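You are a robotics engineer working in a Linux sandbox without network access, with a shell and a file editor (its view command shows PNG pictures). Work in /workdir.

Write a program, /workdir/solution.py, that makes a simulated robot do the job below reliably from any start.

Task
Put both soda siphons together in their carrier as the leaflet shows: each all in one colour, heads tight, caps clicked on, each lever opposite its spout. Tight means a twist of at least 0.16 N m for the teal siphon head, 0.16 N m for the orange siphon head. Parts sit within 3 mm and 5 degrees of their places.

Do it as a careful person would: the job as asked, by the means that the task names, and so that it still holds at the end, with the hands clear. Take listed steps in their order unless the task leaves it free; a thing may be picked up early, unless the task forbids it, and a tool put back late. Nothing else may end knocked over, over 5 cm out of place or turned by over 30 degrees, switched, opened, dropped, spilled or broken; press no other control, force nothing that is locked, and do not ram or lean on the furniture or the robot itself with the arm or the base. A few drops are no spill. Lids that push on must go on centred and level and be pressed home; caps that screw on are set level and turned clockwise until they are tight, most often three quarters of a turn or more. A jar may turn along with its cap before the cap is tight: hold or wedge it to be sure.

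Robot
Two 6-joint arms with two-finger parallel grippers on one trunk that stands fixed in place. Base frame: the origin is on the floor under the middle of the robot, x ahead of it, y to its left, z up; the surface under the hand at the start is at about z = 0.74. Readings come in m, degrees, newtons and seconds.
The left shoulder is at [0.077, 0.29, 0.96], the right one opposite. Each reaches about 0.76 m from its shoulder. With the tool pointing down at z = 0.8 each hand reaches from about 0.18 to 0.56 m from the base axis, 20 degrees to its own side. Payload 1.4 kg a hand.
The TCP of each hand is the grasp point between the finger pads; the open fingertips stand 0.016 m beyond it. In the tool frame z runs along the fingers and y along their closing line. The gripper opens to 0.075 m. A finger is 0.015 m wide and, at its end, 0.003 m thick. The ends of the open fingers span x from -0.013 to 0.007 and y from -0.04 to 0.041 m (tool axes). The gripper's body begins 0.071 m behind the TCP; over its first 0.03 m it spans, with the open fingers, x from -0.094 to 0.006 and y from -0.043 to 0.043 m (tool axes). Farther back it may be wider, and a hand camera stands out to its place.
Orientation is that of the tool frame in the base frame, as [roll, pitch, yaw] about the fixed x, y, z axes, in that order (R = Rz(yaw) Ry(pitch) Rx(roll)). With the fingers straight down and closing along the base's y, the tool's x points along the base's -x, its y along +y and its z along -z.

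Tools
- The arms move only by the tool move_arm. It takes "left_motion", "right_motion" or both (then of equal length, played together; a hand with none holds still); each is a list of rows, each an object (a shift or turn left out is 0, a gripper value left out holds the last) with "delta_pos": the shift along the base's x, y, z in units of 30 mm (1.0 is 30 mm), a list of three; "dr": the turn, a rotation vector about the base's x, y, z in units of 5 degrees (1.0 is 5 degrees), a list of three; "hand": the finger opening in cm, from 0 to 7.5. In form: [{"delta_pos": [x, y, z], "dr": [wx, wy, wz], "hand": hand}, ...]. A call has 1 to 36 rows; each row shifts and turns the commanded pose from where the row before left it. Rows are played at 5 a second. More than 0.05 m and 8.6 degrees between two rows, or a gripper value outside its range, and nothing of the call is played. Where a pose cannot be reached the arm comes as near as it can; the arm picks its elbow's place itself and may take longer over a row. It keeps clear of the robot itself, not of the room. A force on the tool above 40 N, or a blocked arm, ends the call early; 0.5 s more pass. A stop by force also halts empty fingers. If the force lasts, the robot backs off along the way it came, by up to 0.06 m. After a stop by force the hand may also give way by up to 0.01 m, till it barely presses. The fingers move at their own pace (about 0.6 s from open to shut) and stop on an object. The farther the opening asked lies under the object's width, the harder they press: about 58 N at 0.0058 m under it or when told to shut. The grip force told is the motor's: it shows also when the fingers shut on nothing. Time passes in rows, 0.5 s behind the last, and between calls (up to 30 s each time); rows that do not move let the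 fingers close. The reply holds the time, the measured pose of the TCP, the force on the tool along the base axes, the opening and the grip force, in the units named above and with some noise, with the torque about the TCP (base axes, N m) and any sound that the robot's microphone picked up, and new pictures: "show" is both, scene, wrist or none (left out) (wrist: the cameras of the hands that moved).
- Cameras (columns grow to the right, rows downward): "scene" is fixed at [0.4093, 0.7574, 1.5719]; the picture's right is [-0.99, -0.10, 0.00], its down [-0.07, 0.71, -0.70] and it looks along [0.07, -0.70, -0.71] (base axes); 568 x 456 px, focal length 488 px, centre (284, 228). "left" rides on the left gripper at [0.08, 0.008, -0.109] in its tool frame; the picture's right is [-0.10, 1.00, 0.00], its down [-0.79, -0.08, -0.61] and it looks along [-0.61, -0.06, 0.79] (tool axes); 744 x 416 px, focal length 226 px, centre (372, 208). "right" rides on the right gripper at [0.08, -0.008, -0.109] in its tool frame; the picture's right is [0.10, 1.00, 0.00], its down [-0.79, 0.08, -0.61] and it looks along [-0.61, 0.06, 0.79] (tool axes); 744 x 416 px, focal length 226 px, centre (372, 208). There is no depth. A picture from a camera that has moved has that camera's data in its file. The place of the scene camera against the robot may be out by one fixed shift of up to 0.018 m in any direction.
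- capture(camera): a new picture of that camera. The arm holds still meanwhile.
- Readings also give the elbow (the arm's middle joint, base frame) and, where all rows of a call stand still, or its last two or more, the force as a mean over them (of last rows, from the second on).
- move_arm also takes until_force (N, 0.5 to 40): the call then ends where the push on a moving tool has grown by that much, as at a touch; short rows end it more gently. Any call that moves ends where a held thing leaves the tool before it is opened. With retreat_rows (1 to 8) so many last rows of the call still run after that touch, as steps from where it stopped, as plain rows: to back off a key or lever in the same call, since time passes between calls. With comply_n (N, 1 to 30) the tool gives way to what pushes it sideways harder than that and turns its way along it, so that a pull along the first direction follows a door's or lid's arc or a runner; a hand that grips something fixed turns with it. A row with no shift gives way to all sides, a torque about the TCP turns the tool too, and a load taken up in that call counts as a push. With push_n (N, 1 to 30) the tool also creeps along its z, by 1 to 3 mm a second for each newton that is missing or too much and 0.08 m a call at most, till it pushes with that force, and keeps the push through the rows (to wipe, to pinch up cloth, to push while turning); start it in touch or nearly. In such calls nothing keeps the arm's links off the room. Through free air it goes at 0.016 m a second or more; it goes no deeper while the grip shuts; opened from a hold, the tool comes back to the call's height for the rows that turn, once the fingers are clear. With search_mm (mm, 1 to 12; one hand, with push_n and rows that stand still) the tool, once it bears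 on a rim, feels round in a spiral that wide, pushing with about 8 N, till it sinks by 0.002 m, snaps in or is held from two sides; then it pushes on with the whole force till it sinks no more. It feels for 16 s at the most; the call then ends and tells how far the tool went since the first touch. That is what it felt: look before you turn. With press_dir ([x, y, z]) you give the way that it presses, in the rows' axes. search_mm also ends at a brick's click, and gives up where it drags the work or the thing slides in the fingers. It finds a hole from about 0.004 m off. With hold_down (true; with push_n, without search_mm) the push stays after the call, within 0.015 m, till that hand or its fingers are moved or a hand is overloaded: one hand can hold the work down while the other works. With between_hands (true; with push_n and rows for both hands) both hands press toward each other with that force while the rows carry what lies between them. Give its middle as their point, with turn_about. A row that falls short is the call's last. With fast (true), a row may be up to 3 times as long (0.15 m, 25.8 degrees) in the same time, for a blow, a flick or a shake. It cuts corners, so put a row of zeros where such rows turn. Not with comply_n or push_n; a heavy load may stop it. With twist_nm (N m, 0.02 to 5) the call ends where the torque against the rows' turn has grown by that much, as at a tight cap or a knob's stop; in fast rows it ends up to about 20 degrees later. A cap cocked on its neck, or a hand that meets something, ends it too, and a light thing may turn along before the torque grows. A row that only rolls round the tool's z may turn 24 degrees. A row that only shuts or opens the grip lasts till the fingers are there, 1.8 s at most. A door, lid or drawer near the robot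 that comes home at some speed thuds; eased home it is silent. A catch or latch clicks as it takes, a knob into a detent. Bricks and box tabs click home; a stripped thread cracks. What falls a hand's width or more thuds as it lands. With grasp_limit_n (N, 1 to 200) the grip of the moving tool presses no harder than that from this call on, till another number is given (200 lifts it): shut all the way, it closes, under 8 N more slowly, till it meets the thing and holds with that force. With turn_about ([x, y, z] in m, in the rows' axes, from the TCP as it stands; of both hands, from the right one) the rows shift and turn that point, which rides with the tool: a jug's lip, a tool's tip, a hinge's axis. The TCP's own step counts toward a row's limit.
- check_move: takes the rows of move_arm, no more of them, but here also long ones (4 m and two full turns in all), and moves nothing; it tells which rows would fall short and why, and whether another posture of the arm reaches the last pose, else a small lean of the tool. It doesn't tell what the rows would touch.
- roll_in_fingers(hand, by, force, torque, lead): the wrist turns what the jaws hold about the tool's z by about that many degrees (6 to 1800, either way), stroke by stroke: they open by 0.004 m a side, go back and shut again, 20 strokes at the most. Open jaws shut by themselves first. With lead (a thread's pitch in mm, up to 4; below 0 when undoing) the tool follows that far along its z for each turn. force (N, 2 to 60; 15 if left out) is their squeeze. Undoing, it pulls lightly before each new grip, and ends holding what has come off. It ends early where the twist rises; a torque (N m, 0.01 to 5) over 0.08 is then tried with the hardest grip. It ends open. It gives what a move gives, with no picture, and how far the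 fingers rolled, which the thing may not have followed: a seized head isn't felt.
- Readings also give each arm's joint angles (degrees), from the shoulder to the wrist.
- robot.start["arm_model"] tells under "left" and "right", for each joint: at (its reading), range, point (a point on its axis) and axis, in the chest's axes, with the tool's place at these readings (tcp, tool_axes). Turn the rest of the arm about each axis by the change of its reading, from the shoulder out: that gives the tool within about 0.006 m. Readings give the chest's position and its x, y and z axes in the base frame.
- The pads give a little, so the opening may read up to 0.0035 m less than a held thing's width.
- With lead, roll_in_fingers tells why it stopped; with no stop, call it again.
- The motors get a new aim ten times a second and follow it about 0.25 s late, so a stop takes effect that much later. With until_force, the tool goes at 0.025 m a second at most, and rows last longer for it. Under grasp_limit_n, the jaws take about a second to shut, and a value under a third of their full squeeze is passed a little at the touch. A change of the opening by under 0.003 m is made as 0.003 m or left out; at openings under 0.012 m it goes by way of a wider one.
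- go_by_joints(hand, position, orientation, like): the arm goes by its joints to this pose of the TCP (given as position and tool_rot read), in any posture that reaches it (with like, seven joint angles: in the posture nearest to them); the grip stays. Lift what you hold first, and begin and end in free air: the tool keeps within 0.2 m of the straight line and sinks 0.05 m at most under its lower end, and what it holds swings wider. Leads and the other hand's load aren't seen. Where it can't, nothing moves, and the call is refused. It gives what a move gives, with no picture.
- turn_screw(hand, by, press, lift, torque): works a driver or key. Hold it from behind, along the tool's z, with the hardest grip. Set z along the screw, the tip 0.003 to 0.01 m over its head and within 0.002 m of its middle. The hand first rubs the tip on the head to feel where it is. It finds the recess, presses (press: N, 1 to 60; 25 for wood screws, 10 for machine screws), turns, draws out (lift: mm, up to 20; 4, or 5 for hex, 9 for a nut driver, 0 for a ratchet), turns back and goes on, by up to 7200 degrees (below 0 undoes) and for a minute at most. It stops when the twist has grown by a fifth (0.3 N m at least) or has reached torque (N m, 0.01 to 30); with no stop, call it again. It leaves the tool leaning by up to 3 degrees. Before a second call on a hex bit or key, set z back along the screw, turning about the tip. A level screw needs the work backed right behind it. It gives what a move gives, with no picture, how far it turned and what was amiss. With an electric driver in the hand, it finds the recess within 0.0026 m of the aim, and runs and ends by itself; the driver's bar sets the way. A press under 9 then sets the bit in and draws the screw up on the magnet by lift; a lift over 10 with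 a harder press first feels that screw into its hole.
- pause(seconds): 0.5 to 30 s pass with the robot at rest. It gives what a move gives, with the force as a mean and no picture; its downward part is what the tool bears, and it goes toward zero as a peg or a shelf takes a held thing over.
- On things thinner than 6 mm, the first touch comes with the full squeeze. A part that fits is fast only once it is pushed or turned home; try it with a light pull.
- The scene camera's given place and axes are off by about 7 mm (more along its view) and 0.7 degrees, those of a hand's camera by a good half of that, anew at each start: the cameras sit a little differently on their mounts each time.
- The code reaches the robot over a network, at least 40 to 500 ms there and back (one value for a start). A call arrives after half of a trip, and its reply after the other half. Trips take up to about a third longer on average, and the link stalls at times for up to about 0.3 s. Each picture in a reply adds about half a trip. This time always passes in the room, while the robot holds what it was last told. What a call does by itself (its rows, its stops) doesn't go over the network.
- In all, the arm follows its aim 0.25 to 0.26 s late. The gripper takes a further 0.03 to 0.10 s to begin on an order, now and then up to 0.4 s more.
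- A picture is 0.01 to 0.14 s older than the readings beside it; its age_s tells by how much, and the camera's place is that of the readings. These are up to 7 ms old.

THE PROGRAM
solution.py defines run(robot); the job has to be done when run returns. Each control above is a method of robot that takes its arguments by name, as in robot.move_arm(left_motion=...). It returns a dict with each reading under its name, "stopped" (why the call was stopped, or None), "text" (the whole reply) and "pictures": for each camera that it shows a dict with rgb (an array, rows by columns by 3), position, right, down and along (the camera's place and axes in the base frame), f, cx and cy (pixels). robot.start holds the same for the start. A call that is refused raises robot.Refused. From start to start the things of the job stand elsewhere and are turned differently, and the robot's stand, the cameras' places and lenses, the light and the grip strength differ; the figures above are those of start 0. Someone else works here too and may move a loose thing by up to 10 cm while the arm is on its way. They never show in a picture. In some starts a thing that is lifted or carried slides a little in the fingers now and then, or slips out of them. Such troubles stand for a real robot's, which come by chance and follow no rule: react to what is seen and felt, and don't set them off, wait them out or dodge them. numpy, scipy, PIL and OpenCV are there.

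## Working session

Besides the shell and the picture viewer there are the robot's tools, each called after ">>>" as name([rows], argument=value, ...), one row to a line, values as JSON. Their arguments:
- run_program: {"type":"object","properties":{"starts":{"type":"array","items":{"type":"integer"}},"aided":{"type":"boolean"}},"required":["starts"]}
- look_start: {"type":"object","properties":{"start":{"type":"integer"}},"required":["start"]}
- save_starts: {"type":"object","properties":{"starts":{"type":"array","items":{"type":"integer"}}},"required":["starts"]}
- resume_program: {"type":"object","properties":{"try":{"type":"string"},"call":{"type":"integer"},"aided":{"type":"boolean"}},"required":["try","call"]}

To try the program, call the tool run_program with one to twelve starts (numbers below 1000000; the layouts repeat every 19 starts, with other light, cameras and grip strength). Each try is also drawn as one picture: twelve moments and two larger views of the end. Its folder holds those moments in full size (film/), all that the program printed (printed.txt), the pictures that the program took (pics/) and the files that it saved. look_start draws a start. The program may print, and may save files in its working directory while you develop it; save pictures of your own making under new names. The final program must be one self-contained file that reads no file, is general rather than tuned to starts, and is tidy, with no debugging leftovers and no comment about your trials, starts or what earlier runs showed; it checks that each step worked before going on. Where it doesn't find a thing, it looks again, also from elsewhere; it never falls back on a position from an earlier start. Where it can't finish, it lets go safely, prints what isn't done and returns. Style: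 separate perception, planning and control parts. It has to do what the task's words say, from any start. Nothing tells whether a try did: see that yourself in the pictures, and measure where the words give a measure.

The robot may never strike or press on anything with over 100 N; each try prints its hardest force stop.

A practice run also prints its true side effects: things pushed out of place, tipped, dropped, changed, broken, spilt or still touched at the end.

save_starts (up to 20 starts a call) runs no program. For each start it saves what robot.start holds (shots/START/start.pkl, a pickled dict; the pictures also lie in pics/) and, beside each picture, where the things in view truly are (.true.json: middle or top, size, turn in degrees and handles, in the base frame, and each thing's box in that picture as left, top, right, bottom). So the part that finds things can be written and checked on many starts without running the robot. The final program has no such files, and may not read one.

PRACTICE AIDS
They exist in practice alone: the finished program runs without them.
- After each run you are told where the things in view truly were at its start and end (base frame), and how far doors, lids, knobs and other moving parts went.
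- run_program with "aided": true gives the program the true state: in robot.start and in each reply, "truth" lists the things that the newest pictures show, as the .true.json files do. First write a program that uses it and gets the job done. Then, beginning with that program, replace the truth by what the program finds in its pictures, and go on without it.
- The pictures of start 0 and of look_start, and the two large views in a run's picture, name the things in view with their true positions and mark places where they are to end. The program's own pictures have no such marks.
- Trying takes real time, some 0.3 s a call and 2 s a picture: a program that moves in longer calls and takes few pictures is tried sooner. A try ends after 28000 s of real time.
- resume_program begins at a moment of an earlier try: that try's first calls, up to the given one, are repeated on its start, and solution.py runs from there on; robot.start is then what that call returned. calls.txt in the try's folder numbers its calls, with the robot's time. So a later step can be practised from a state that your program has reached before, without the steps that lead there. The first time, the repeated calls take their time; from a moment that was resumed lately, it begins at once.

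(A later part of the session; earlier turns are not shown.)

```bash
cd /workdir && cat src/plan.py
```

```text
# ======================================================================================
# Planning: free space
# ======================================================================================

PARKED = np.array([0, -20, 105, 55, 0, 0]) * DEG


def balls(points, radius):
    return np.column_stack([points, np.full(len(points), radius)])


# The arm as balls (middle, radius); parts far from the fingertips are given some room to spare.
LINK_BALLS = [(joint, balls(np.linspace(a, b, 2 + int(norm(np.subtract(b, a)) / 35)) * MM, (radius + 8) * MM))
              for joint, a, b, radius in RODS]
BODY_BALLS = np.vstack([balls(thin_out(np.minimum(PALM.skin, (9, 9, -0.071)), 0.018), 9 * MM), balls(thin_out(CAMERA_BODY.skin, 0.009), 3 * MM)])
FINGER_SKIN = FINGERS[1].skin
FINGER_BALLS = np.vstack([balls(thin_out(FINGER_SKIN[FINGER_SKIN[:, 2] > -0.015], 0.004), 0),
                          balls(thin_out(FINGER_SKIN[FINGER_SKIN[:, 2] <= -0.015], 0.012), 3 * MM)])


def hand_balls(gap):
    """The hand's balls at one gap of its fingers, or at each of many."""
    finger = FINGER_BALLS + np.multiply.outer(gap, [(0, 0.5, 0, 0)])
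    return np.concatenate([np.broadcast_to(BODY_BALLS, np.shape(gap) + BODY_BALLS.shape), finger, finger * (1, -1, 1, 1)], -2)


def off_table(tool, gap):
    """A pose of the tool, raised if need be so that the fingertips keep off the table."""
    lowest = carry(tool, hand_balls(gap)[len(BODY_BALLS):, :3])[:, 2].min()
    return shift(z=max(TABLE + 5 * MM - lowest, 0)) @ tool


def room_distance(points):
    """The distance to the table and the robot's own stand."""
    x, y, z = np.moveaxis(points, -1, 0)
    stand = np.max([x - 0.17, abs(y) - 0.45, z - 0.885], 0)
    return np.min([z - TABLE, stand, np.hypot(x + 0.07, y) - 0.06], 0)


def obstacles_for(world, hand, but=()):
    """The wall and the things that a hand doesn't carry, as (shape, pose, margin)."""
    return [(WALL, shift(y=world.table_edge), 0)] + [(thing.shape, thing.T, 0.01 if thing is world.leaflet else 0)
                                                     for thing in world.known() if thing not in but and not thing.rides_on(hand)]


def clearance(hand, readings, gap, obstacles, load=None):
    """How far the arm and its load keep from everything at each of these readings, up to 4 cm."""
    frames, groups = hand.frames(readings), [*LINK_BALLS, (6, hand_balls(gap))]
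    if load is not None:
        groups.append((6, balls(carry(inverse(hand.T) @ load.T, thin_out(load.shape.skin, 0.008)), 0)))
    points = np.hstack([carry(frames[:, joint], own[..., :3]) for joint, own in groups])
    radii = np.hstack([own[..., 3] + np.zeros((len(frames), 1)) for _, own in groups])
    gaps = np.minimum(room_distance(points) - radii, 0.04)
    for shape, T, margin in obstacles:
        offsets = points - carry(T, shape.middle)
        near = np.einsum('...i,...i', offsets, offsets) < (shape.radius + margin + radii + gaps) ** 2
        if near.any():
            gaps[near] = np.minimum(gaps[near], shape.distance(carry(inverse(T), points[near])) - radii[near] - margin)
    return gaps.min(1)


def ramp(room, ample):
    """A cost that is 0 where there is ample room, and 1 where there is none."""
    return np.maximum(1 - room / ample, 0) ** 2


def strain(readings, margin=3 * DEG):
    """How awkward postures are; infinite out of reach."""
    room = np.nan_to_num(np.minimum(readings - JOINT_LOW, JOINT_HIGH - readings), nan=0.0)
    cost = (2 * ramp(room, 25 * DEG) + 8 * ramp(room, 9 * DEG)).sum(-1) + (readings[..., 4] / (80 * DEG)) ** 2 + 9 * ramp(room[..., 4], 33 * DEG)
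    return np.where(room.min(-1) > margin, cost, np.inf)


def span(a, b):
    """About how far the hand travels between two postures."""
    return norm((b - a) * (0.55, 0.55, 0.45, 0.27, 0.22, 0.12), axis=-1)


def find_route(world, hand, goal, gap):
    """Postures that lead from the present one to the goal by free straight lines, or None."""
    obstacles, load = obstacles_for(world, hand) + world.other(hand).bodies(), world.load_of(hand)
    ends = np.array([hand.reading, goal])
    at_ends = clearance(hand, ends, gap, obstacles, load)
    if clearance(hand, ends[1:], gap, world.other(hand).bodies())[0] < 0:
        return None

    def free(a, b, ample):
        path = np.linspace(a, b, 2 + int(span(a, b) / 0.012))
        need = np.minimum((at_ends[:, None] - 2 * MM + 8 * ample * span(ends[:, None], path)).min(0), ample)
        return (clearance(hand, path, gap, obstacles, load) >= need).all()

    tools = hand.frames(ends)[:, 6]
    inward = unit((hand.foot.T[:3, 3] - tools[:, :3, 3]) * (1, 1, 0))
    nodes = np.vstack([ends, *(hand.readings_for(pose(back * inward + up * UP) @ tools)
                               for up in (0.04, 0.1, 0.18) for back in (0, 0.08, 0.18)),
                       *(ends - (0, lift * DEG, 0, 0, 0, 0) for lift in (12, 30))])
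    centres = np.vstack([ends, (ends.mean(0) + PARKED) / 2])
    for extra, ample in ((0, 0.025), (25, 0.025), (10, 0.012)):
        nodes = np.vstack([nodes, world.chance.normal(np.repeat(centres, extra, 0), 18 * DEG)])
        nodes = np.vstack([ends, nodes[2:][np.isfinite(strain(nodes[2:]))]])
        lengths, checked = span(nodes[:, None], nodes) + 0.05, set()
        while True:
            distances, before = dijkstra(lengths, indices=1, return_predecessors=True)
            if np.isinf(distances[0]):
                break
            chain = [0]
            while chain[-1] != 1:
                chain.append(before[chain[-1]])
            blocked = next((pair for pair in zip(chain, chain[1:])
                            if pair not in checked and (checked.add(pair) or not free(*nodes[list(pair)], ample))), None)
            if blocked is None:
                return nodes[chain[1:]]
            lengths[blocked] = lengths[blocked[::-1]] = np.inf
    return None


def parking_posture(world, hand):
    """A posture drawn back from the work, and turned outward as far as the wall leaves room."""
    postures = PARKED + np.outer(np.arange(30, -6, -5) * DEG * np.sign(FEET[hand.side][1]), np.eye(6)[0])
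    return postures[np.argmax(np.minimum(clearance(hand, postures, 0.075, obstacles_for(world, hand)), 0.022))]


def find_viewpoint(world, hand, points, across=None, also_clear=(), nearest=0.19, least_drop=0.0, varied=False):
    """A posture from which the hand's camera has the points in plain sight, best square to the direction `across`.

    If `varied`, it isn't always the same one.
    """
    target, mount = points.mean(0), inverse(hand.T) @ hand.camera.T
    bearing, drop, distance, aside = np.array(list(itertools.product(
        np.arange(-120, 121, 12) * DEG, np.array([15, 27, 40, 55, 70]) * DEG, nearest * np.array([1, 1.25, 1.6, 2.1]),
        np.array([-30, 0, 30]) * DEG))).T
    sights = np.column_stack([np.cos(bearing) * np.cos(drop), np.sin(bearing) * np.cos(drop), -np.sin(drop)])
    tools = tool_pose(target - distance[:, None] * sights, bearing + aside, 75 * DEG - drop) @ pose(-mount[:3, 3])
    readings = hand.readings_for(tools)
    costs = strain(readings) / 2 + 2 * distance / nearest + span(hand.reading, readings) + abs(aside) / 2 + drop
    costs += 12 * np.maximum(least_drop - drop, 0) + varied * world.chance.normal(0, 0.7, len(costs))
    if across is not None:
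        costs += 6 * (sights @ across) ** 2
    bodies = obstacles_for(world, hand) + world.other(hand).bodies()
    opaque = [(shape, T, margin) for shape, T, margin in bodies if shape.distance(carry(inverse(T), points)).min() > 3 * MM]
    for k in np.argsort(costs)[:min(300, np.isfinite(costs).sum())]:
        eye = (tools[k] @ mount)[:3, 3]
        hidden = np.any([shape.hides(carry(inverse(T), points), carry(inverse(T), eye), margin) for shape, T, margin in opaque], 0)
        if hidden.mean() < 0.3 and clearance(hand, readings[[k]], hand.gap, bodies + list(also_clear))[0] > 0.02:
            return readings[k]
    return None


# ======================================================================================
# Planning: grasps, and places to take hold anew
# ======================================================================================

# Bands to grip, the better one first: the heights that the fingers keep between, the width, and
# the z on the pads at which the part's axis passes (all in mm).
BANDS = {'bottle': [(118, 137, 31.6, 3)], 'seal': [(7.5, 15, 27, 10)], 'tube': [(131, 142, 18, 9), (95, 126, 8, 12)],
         'head': [(38, 47, 33.2, 9), (6, 29, 41.4, 6), (49, 55.5, 25.2, 10)], 'pin': [(21, 32, 15.6, 10), (3, 19, 11.6, 10)],
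         'cap': [(4, 22, 33, 6), (2, 15, 33, 10)]}
SPINS, LEANS = np.arange(0, 360, 15) * DEG, np.arange(-180, 180, 7.5) * DEG
FLATS = SPINS[1::2]  # a cap has twelve flats; held by its corners, it may roll between the fingers
OPENING, PINCH_OPENING, PINCH_RISE = 0.016, 0.011, 0.04


def gap_for(width):
    """How far the fingers are open as they come down on a part; slim ones topple easily and get more room."""
    return np.maximum(width + OPENING, 0.04)


@functools.cache
def grasps_of(kind):
    """The ways to hold a kind of part: the tool's poses in the part's frame, the widths, the costs, and which are firm."""
    shape, grasps = part_shape(kind, ''), []
    spins = SPINS[:1 if kind in ROUND else None]
    firm = np.isin(spins, FLATS) | (kind != 'cap')
    tip = np.array([(FINGER_NEAR, 0, 16), (-4.4, 0, 16), (-9.7, 0, 12), (-16, 0, 3)]) * MM
    for (rank, band), lean in itertools.product(enumerate(BANDS[kind]), LEANS):
        low, high, width, depth = np.multiply(band, MM)
        G = tool_pose((0, 0, 0), 0, lean) @ shift(MM, 0, -depth)
        heights = carry(G, tip)[:, 2]
        G = shift(z=low - heights.min() if abs(lean) < 91 * DEG else high - heights.max()) @ G
        axis = np.outer(np.arange(low, high, MM / 2), UP)
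        touch = (FINGERS[1].distance(carry(inverse(G), axis) + (0, MM, 0)) < 0).sum() * MM / 2
        spun = turn('z', spins) @ G
        hand = np.vstack([hand_balls(width + 0.004), hand_balls(gap_for(width))[len(BODY_BALLS):]])
        gaps = (shape.distance(carry(spun, hand[:, :3])) - hand[:, 3]).min(1)
        metal = np.min([solid.distance(carry(spun, hand[:, :3])).min(1) for solid in shape.solids[1:]] + [np.ones(len(spun))], 0)
        if touch > 3.5 * MM:
            costs = 0.5 * rank + 3 * MM / touch + ramp(metal, 0.008) + ~firm
            grasps += itertools.compress(zip(spun, itertools.repeat(width), costs, firm), gaps > 1.2 * MM)
    return [np.array(column) for column in zip(*grasps)]


@functools.cache
def surface_of(kind):
    """Spots that lie close together all over a kind of part."""
    shape = part_shape(kind, '')
    cell = min(shape.radius / 22, 2 * MM)
    grid = np.stack(np.meshgrid(*map(np.arange, shape.skin.min(0) - cell, shape.skin.max(0) + cell, [cell] * 3)), -1).reshape(-1, 3)
    spots = grid[abs(shape.distance(grid) - cell / 2) < cell / 2]
    normals = unit(np.column_stack([shape.distance(spots + step) - shape.distance(spots - step) for step in np.eye(3) * MM]))
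    return spots - normals * shape.distance(spots)[:, None]


def pinches(part, tools):
    """Where fingers meet a part if they shut from these poses: both spots, and how far from square the forces are there.

    That is told from how much sooner fingers that are a little bigger meet it than smaller ones.
    """
    spots = surface_of(part.kind)
    x, y, z = np.moveaxis(carry(inverse(tools) @ part.T, spots) / MM, -1, 0).astype(np.float32)
    off_pad = np.max([x - FINGER_NEAR, np.interp(z, *np.array(FINGER)[::-1, :2].T) - x, z - FINGER[0][0]], 0).astype(np.float32)
    reaches = np.array([y, -y]) - 3 * np.maximum(off_pad - np.float32([1, -0.5, -2, -3.5]).reshape(-1, 1, 1, 1), 0) ** 2
    meetings = reaches.max(3)
    weights = np.exp(np.maximum(reaches[1] - meetings[1, ..., None], -9) / 0.3)
    a, b = carry(part.T, weights @ spots / weights.sum(2, keepdims=True))
    offline = np.arccos((unit(a - b) * tools[:, :3, 1]).sum(1).clip(-1, 1))
    return a, b, np.hypot(np.arctan((meetings[:2] - meetings[2:]).max(1) / 3), offline)


def free_spots(world, part):
    """Places on the table, within easy reach, with room for a part and a hand around it."""
    spots = np.array(list(itertools.product(np.arange(0.3, 0.53, 0.025), np.arange(max(-0.5, world.table_edge + 0.12), 0.45, 0.025),
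                                             [TABLE + 0.01])))
    room = np.min([thing.shape.distance(carry(inverse(thing.T), spots)) for thing in world.known() if thing is not part], 0)
    chosen = []
    for k in np.argsort(-np.minimum(room, 0.12) + 0.01 * abs(spots[:, 1])):
        if room[k] > part.shape.radius / 2 + 0.035 and all(norm(spots[k] - other) > 0.07 for other in chosen):
            chosen.append(spots[k])
    return chosen[:12]


def table_poses(world, part):
    """For each free spot and way to rest there, the poses of the part that look alike."""
    rests = []
    for lean, spins in RESTS[part.kind]:
        if lean == 0 or part.kind in ('head', 'tube') or part.upset and part.T[2, 2] < math.cos(lean * DEG) + 0.5:
            yaws = SPINS[:1] if lean == 0 and part.kind in ROUND else SPINS[::2]
            rests += [turn('z', yaw) @ resting(part.shape, lean, spin) for spin in spins or [0] for yaw in yaws]
    return [shift(*spot[:2]) @ rest @ alike(part) for spot in free_spots(world, part) for rest in rests]


def alike(part):
    return turn('z', SPINS[:None if part.kind in ROUND else 1])


def in_the_way(world, hand, part):
    """What a hand has to keep clear of when it takes a part or puts it down, with the other arm drawn back."""
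    other = world.other(hand)
    return obstacles_for(world, hand, [part]) + [(shape, T, margin + 0.02) for shape, T, margin in other.bodies(parking_posture(world, other))]


class Leg:
    """One hand at one place of a part: the part's pose, the tool's pose on it, and the width there."""

    def __init__(self, hand, place, grasp, width, rise, at_goal=False, firm=False, makeshift=False):
        self.hand, self.place, self.grasp, self.width, self.rise = hand, place, grasp, width, rise
        self.at_goal, self.firm, self.makeshift = at_goal, firm, makeshift
        self.gap = width + PINCH_OPENING if makeshift else gap_for(width)
        self.shaky = False  # so poor a makeshift that the part, unless it would topple, had better be raked nearer

    @property
    def tool(self):
        return self.place @ self.grasp

    def crowding(self, part, obstacles, least=2 * MM):
        """A cost for how near the hand comes to things on its way down and up, and its fingers to spouts and levers."""
        readings = self.hand.readings_for(shift(z=np.linspace(0.004, self.rise, 5)) @ self.tool)
        obstacles = [*obstacles, (part.shape, self.place, -MM if self.makeshift else -3 * MM)]
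        room = min(clearance(self.hand, readings, self.gap, obstacles))
        metal = [carry(T, solid.skin) for shape, T, _ in obstacles for solid in shape.solids
                 if solid.colour == 'steel' and norm(T[:3, 3] - self.tool[:3, 3]) < 0.16]
        if metal and room > least:
            tools = shift(z=np.arange(0, self.rise, 3 * MM)) @ self.tool
            room = min(room, *(finger.distance(carry(inverse(tools @ shift(y=sign * self.gap / 2)), np.vstack(metal))).min() - MM
                               for sign, finger in FINGERS.items()))
        return 3 * ramp(room, 0.008) if room > least else math.inf


def awkwardness(hand, tools, rises, margin=3 * DEG):
    """The mean strain at tool poses and so high above them."""
    costs = strain(hand.readings_for(tools), margin)
    near = np.isfinite(costs)
    costs[near] += strain(hand.readings_for(shift(z=np.broadcast_to(rises, len(tools))[near]) @ tools[near]), margin)
    return costs / 2


def rate_pinches(hand, part, tools, obstacles):
    """Centres makeshift grasps on the part; gives them with their widths and costs. Those that won't do cost much, so they can be bettered."""
    a, b, skews = pinches(part, tools)
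    middles, closing = (a + b) / 2, tools[:, :3, 1]
    tools = tools @ shift(y=((middles - tools[:, :3, 3]) * closing).sum(1))
    widths = ((a - b) * closing).sum(1)
    gaps = widths + PINCH_OPENING
    costs = ((skews / (15 * DEG)) ** 4).mean(0) + (norm(middles - part.middle, axis=1) + widths) / part.shape.radius
    rooms = [clearance(hand, np.nan_to_num(hand.readings_for(shift(z=2 * MM) @ tools)), gaps, obstacles)]
    for height in (0.003, 0.01, 0.02):
        fingers = carry(inverse(part.T) @ shift(z=height) @ tools, hand_balls(gaps)[:, len(BODY_BALLS):, :3])
        rooms.append(part.shape.distance(fingers).min(1) + 2 * MM)
    costs += sum(3 * ramp(room, 0.008) + 2 * np.maximum(0.004 - room, 0) / MM for room in rooms) + 4 * (gaps / 0.07) ** 6
    return tools, widths, costs + 3 * closing[:, 2] ** 2 + 0.6 * awkwardness(hand, tools, PINCH_RISE)


def makeshift_leg(world, part, also_clear=()):
    """A way to pinch a part that lies too awkwardly for a proper grasp, or None. The best of many chance tries are varied in rounds."""
    chance, options, pad = world.chance, [], shift(MM, 0, -0.011)
    spots = carry(part.T, surface_of(part.kind))
    for hand in world.hands.values():
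        obstacles = [*in_the_way(world, hand, part), *also_clear]
        bearings, tilts, rolls = chance.uniform((-70, 0, -120), (70, 90, 120), (40000, 3)).T * DEG
        tools = tool_pose(chance.choice(spots, len(tilts)), heading(part.middle - hand.foot.T[:3, 3]) + bearings, tilts, rolls) @ pad
        for kept in (80, 50, 40, 30, 20, 10, 10, 10):
            above = carry(tools, BODY_BALLS[::4, :3])[..., 2].min(1) > TABLE
            tools = tools[above & np.isfinite(awkwardness(hand, tools, PINCH_RISE))][:2400]
            if not len(tools):
                break
            rated = (rate_pinches(hand, part, own, obstacles) for own in np.array_split(tools, 1 + len(tools) // 100))
            tools, widths, costs = map(np.concatenate, zip(*rated))
            best = np.argsort(costs)[:kept]
            legs = [Leg(hand, part.T, inverse(part.T) @ tools[k], widths[k], PINCH_RISE, makeshift=True) for k in best[:3]]
            options += [(cost + leg.crowding(part, obstacles), leg) for cost, leg in zip(costs[best], legs)]
            changes = chance.normal(0, six(1.5 * MM, 3 * DEG), (15, len(best), 6)) * np.linspace(0, 1.5, 15)[:, None, None]
            tools = np.tile(tools[best], (15, 1, 1)) @ inverse(pad) @ displacement(changes.reshape(-1, 6)) @ pad
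    cost, leg = min(options, key=lambda option: option[0], default=(math.inf, None))
    if cost < 90:
        leg.shaky = (cost > 7 or leg.hand.readings_for(leg.tool)[2] < 46 * DEG) and part.kind not in ROUND
        return leg
    return None


class Transfer:
    """The ways to bring a part from where it is (station 0) to its goal (station 1), perhaps by stations on the table.

    For `fitting`, the goal must be reached with a firm hold.
    """
    REGRASP = 4.0

    def __init__(self, world, part, goals, rises, tables=(), also_clear=(), fitting=False):
        self.part, self.hands = part, list(world.hands.values())
        self.obstacles = {hand: [*in_the_way(world, hand, part), *also_clear] for hand in self.hands}
        self.grasps, self.widths, grasp_costs, self.firm = grasps_of(part.kind)
        self.held, self.total = None, math.inf
        if part.parent in self.hands:
            self.grasps = np.concatenate([self.grasps, [inverse(part.T) @ part.parent.T]])
            self.widths, self.firm = np.append(self.widths, part.parent.gap), np.append(self.firm, part.firm)
            grasp_costs = np.append(grasp_costs, 0)
            self.held = 2 * (len(self.grasps) - 1) + self.hands.index(part.parent)
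        stations = [(part.T @ alike(part))[:None if self.held is None else 0], goals, *tables]
        self.places, self.stations = np.concatenate(stations), np.repeat(range(len(stations)), [len(own) for own in stations])
        self.rises = np.append(rises, np.full(len(tables), 0.045))[self.stations]

        ups = self.places[:, 2, :3]
        slant, pitch = ups @ self.grasps[:, :3, 1].T, ups @ self.grasps[:, :3, 2].T
        camera_low = self.places[:, 2, 3:] + ups @ carry(self.grasps, (0.09, 0, -0.102)).T
        likely = (abs(slant) < np.where(abs(ups[:, 2:]) < 0.99, 0.75, 0.2)) & (camera_low > TABLE + 0.005) & (self.lowest() > TABLE - 2 * MM)
        likely[:, -1] |= self.held is not None
        likely[self.stations == 1] &= self.firm | (not fitting)
        place, grasp = np.nonzero(likely & (pitch < 0.1))
        costs = grasp_costs[grasp] / 2 + 5 * slant[place, grasp] ** 2 + 0.4 * (1 + pitch[place, grasp])
        strains = np.vstack([np.column_stack([
            awkwardness(hand, self.places[p] @ self.grasps[g], self.rises[p], (4 if self.held is None else 2) * DEG) for hand in self.hands])
            for p, g in np.array_split(np.array([place, grasp]), 1 + len(place) // 20000, axis=1)])
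        costs = costs[:, None] + strains * np.where(self.stations[place, None] == 1, 1.3, 0.8)
        edge, side = np.nonzero(np.isfinite(costs))
        self.place, self.hold, self.cost = place[edge], 2 * grasp[edge] + side, costs[edge, side]
        self.station, self.checked = self.stations[self.place], np.zeros(len(edge), bool)

    def lowest(self):
        """How low the open hand comes at each place with each grasp."""
        levels, level = np.unique(self.places[:, 2].round(5), axis=0, return_inverse=True)
        own = hand_balls(gap_for(self.widths))
        points = carry(self.grasps, own[..., :3])
        return np.array([(points @ row[:3] - own[..., 3]).min(1) + row[3] for row in levels])[level.ravel()]

    def leg(self, edge):
        place, (grasp, side) = self.place[edge], divmod(self.hold[edge], 2)
        return Leg(self.hands[side], self.places[place], self.grasps[grasp], self.widths[grasp], self.rises[place],
                   at_goal=self.station[edge] == 1, firm=self.firm[grasp])

    def check(self, edge):
        leg = self.leg(edge)
        self.cost[edge] += leg.crowding(self.part, self.obstacles[leg.hand], 0 if self.hold[edge] == self.held else 2 * MM)
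        self.checked[edge] = True

    def easiest_take(self):
        """The easiest way to get hold of the part where it is, or None."""
        edges = np.nonzero(self.station == 0)[0]
        while np.isfinite(self.cost[edges]).any():
            edge = edges[self.cost[edges].argmin()]
            if self.checked[edge]:
                return self.leg(edge)
            self.check(edge)
        return None

    def best_leg(self):
        """What to do next on the cheapest way: where to take the part, or where to put it if it is held."""
        while True:
            left = np.full(self.stations.max() + 2, np.inf)
            left[1] = 0
            for _ in range(4):
                putting, onward = self.cost + left[self.station], np.full(2 * len(self.grasps), np.inf)
                np.minimum.at(onward, self.hold, putting)
                taking = np.where(self.hold == self.held, np.inf, self.cost + onward[self.hold] + self.REGRASP)
                np.minimum.at(left, self.station, taking)
            chain, options = [], np.nonzero(self.station == 0 if self.held is None else self.hold == self.held)[0]
            holding = self.held is not None
            while not (chain and self.station[chain[-1]] == 1):
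                totals = (self.cost + left[self.station] if holding else taking)[options]
                if not np.isfinite(totals).any() or len(chain) > 10:
                    return None
                chain.append(options[totals.argmin()])
                if not self.checked[chain[-1]]:
                    ranked = options[np.argsort(totals)[:np.isfinite(totals).sum()]]
                    for edge in ranked[~self.checked[ranked]][:6]:
                        self.check(edge)
                    break
                options = np.nonzero(self.station == self.station[chain[-1]] if holding else self.hold == self.hold[chain[-1]])[0]
                holding = not holding
            else:
                self.total = sum(self.cost[chain])
                return self.leg(chain[0])


def any_take(world, part, also_clear=()):
    """A way to get hold of a part on the table, a proper one if there is one; or None."""
    return (Transfer(world, part, part.T[None], (0.045, 0.045), also_clear=also_clear).easiest_take()
            or makeshift_leg(world, part, also_clear))


def rake_line(world, part):
    """Where a tube's foot starts behind a part, and where it ends, to draw the part toward an arm and into the open."""
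    body = carry(part.T, part.shape.solids[0].skin)
    middle = np.append(body.mean(0)[:2], body[:, 2].min() + 0.009)
    others, options = [thing for thing in world.known() if thing is not part and not isinstance(thing.parent, Hand)], []
    for way in turn('z', SPINS)[:, :3, 0]:
        behind = middle - np.outer(np.arange(0, 0.1, MM), way)
        start = behind[part.shape.distance(carry(inverse(part.T), behind)) < 0.018][-1]
        end = middle + 0.055 * way
        line = np.linspace(start, end + 0.02 * way, 12)
        room = min(thing.shape.distance(carry(inverse(thing.T), line)).min() for thing in others)
        reach = min(norm(end - hand.foot.T[:3, 3]) for hand in world.hands.values())
        options.append((reach + norm(start - middle) + 0.3 * ramp(room, 0.05), start, end))
    return min(options, key=lambda option: option[0])[1:]


def rake_poses(start, end):
    """Poses of a tube with its foot at the start of a line, upright or leaning ahead."""
    leans = pose(start) @ turn('z', heading(end - start)) @ turn('y', np.array([0, 6, 12]) * DEG)
    return (leans[:, None] @ turn('z', SPINS)).reshape(-1, 4, 4)


def next_leg(world, part, goals, rises):
    """The next leg of a part's way to be fitted; straight to the goal unless that is too awkward."""
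    direct = Transfer(world, part, goals, rises, fitting=True)
    if direct.held is None and direct.easiest_take() is None:
        return None
    leg = direct.best_leg()
    tables = table_poses(world, part) if direct.total > Transfer.REGRASP + 2 else []
    return Transfer(world, part, goals, rises, tables, fitting=True).best_leg() if tables else leg


# ======================================================================================
# Planning: turning a head on its bottle
# ======================================================================================

class Sweep:
    """A hand that grips a head from the side, just above its spout, and swings about its axis between two bearings."""
    LEAN, LOWEST, OPEN = 75 * DEG, 0.041, 0.047

    def __init__(self, head, hand, first=0.0, last=0.0):
        self.head, self.hand, self.first, self.last = head, hand, first, last

    def tool(self, bearing, lift=0.0):
        grasp = tool_pose((0, 0, 0), 0, self.LEAN) @ shift(MM, 0, -0.009)
        height = self.LOWEST + lift - carry(grasp, (FINGER_NEAR * MM, 0, 0.016))[2]
        return pose(self.head.T[:3, 3]) @ turn('z', bearing) @ shift(z=height) @ grasp

    def bearing(self):
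        return heading(self.hand.T[:2, 2])


def find_sweep(world, head):
    """The widest easy swing that either hand can make about a head, or None."""
    bearings, options = np.arange(110, -111, -5) * DEG, []
    for hand in world.hands.values():
        sweep = Sweep(head, hand)
        readings = hand.readings_for(sweep.tool(bearings, -0.004))
        costs = np.maximum(strain(readings), strain(hand.readings_for(sweep.tool(bearings, 0.035))))
        reached = np.isfinite(costs)
        if reached.any():
            room = clearance(hand, readings[reached], Sweep.OPEN, obstacles_for(world, hand, [head]))
            costs[reached] += np.where(room > 0.012, 0, np.inf)
        for first, steps in itertools.product(range(len(bearings)), range(6, 25)):
            if first + steps < len(bearings):
                worst = costs[first:first + steps + 1].max()
                options.append((steps / 24 - 0.2 * worst - 1.5 * max(worst - 0.8, 0), hand, bearings[first], bearings[first + steps]))
    worth, *sweep = max(options, key=lambda option: option[0])
    return Sweep(head, *sweep) if np.isfinite(worth) else None
```

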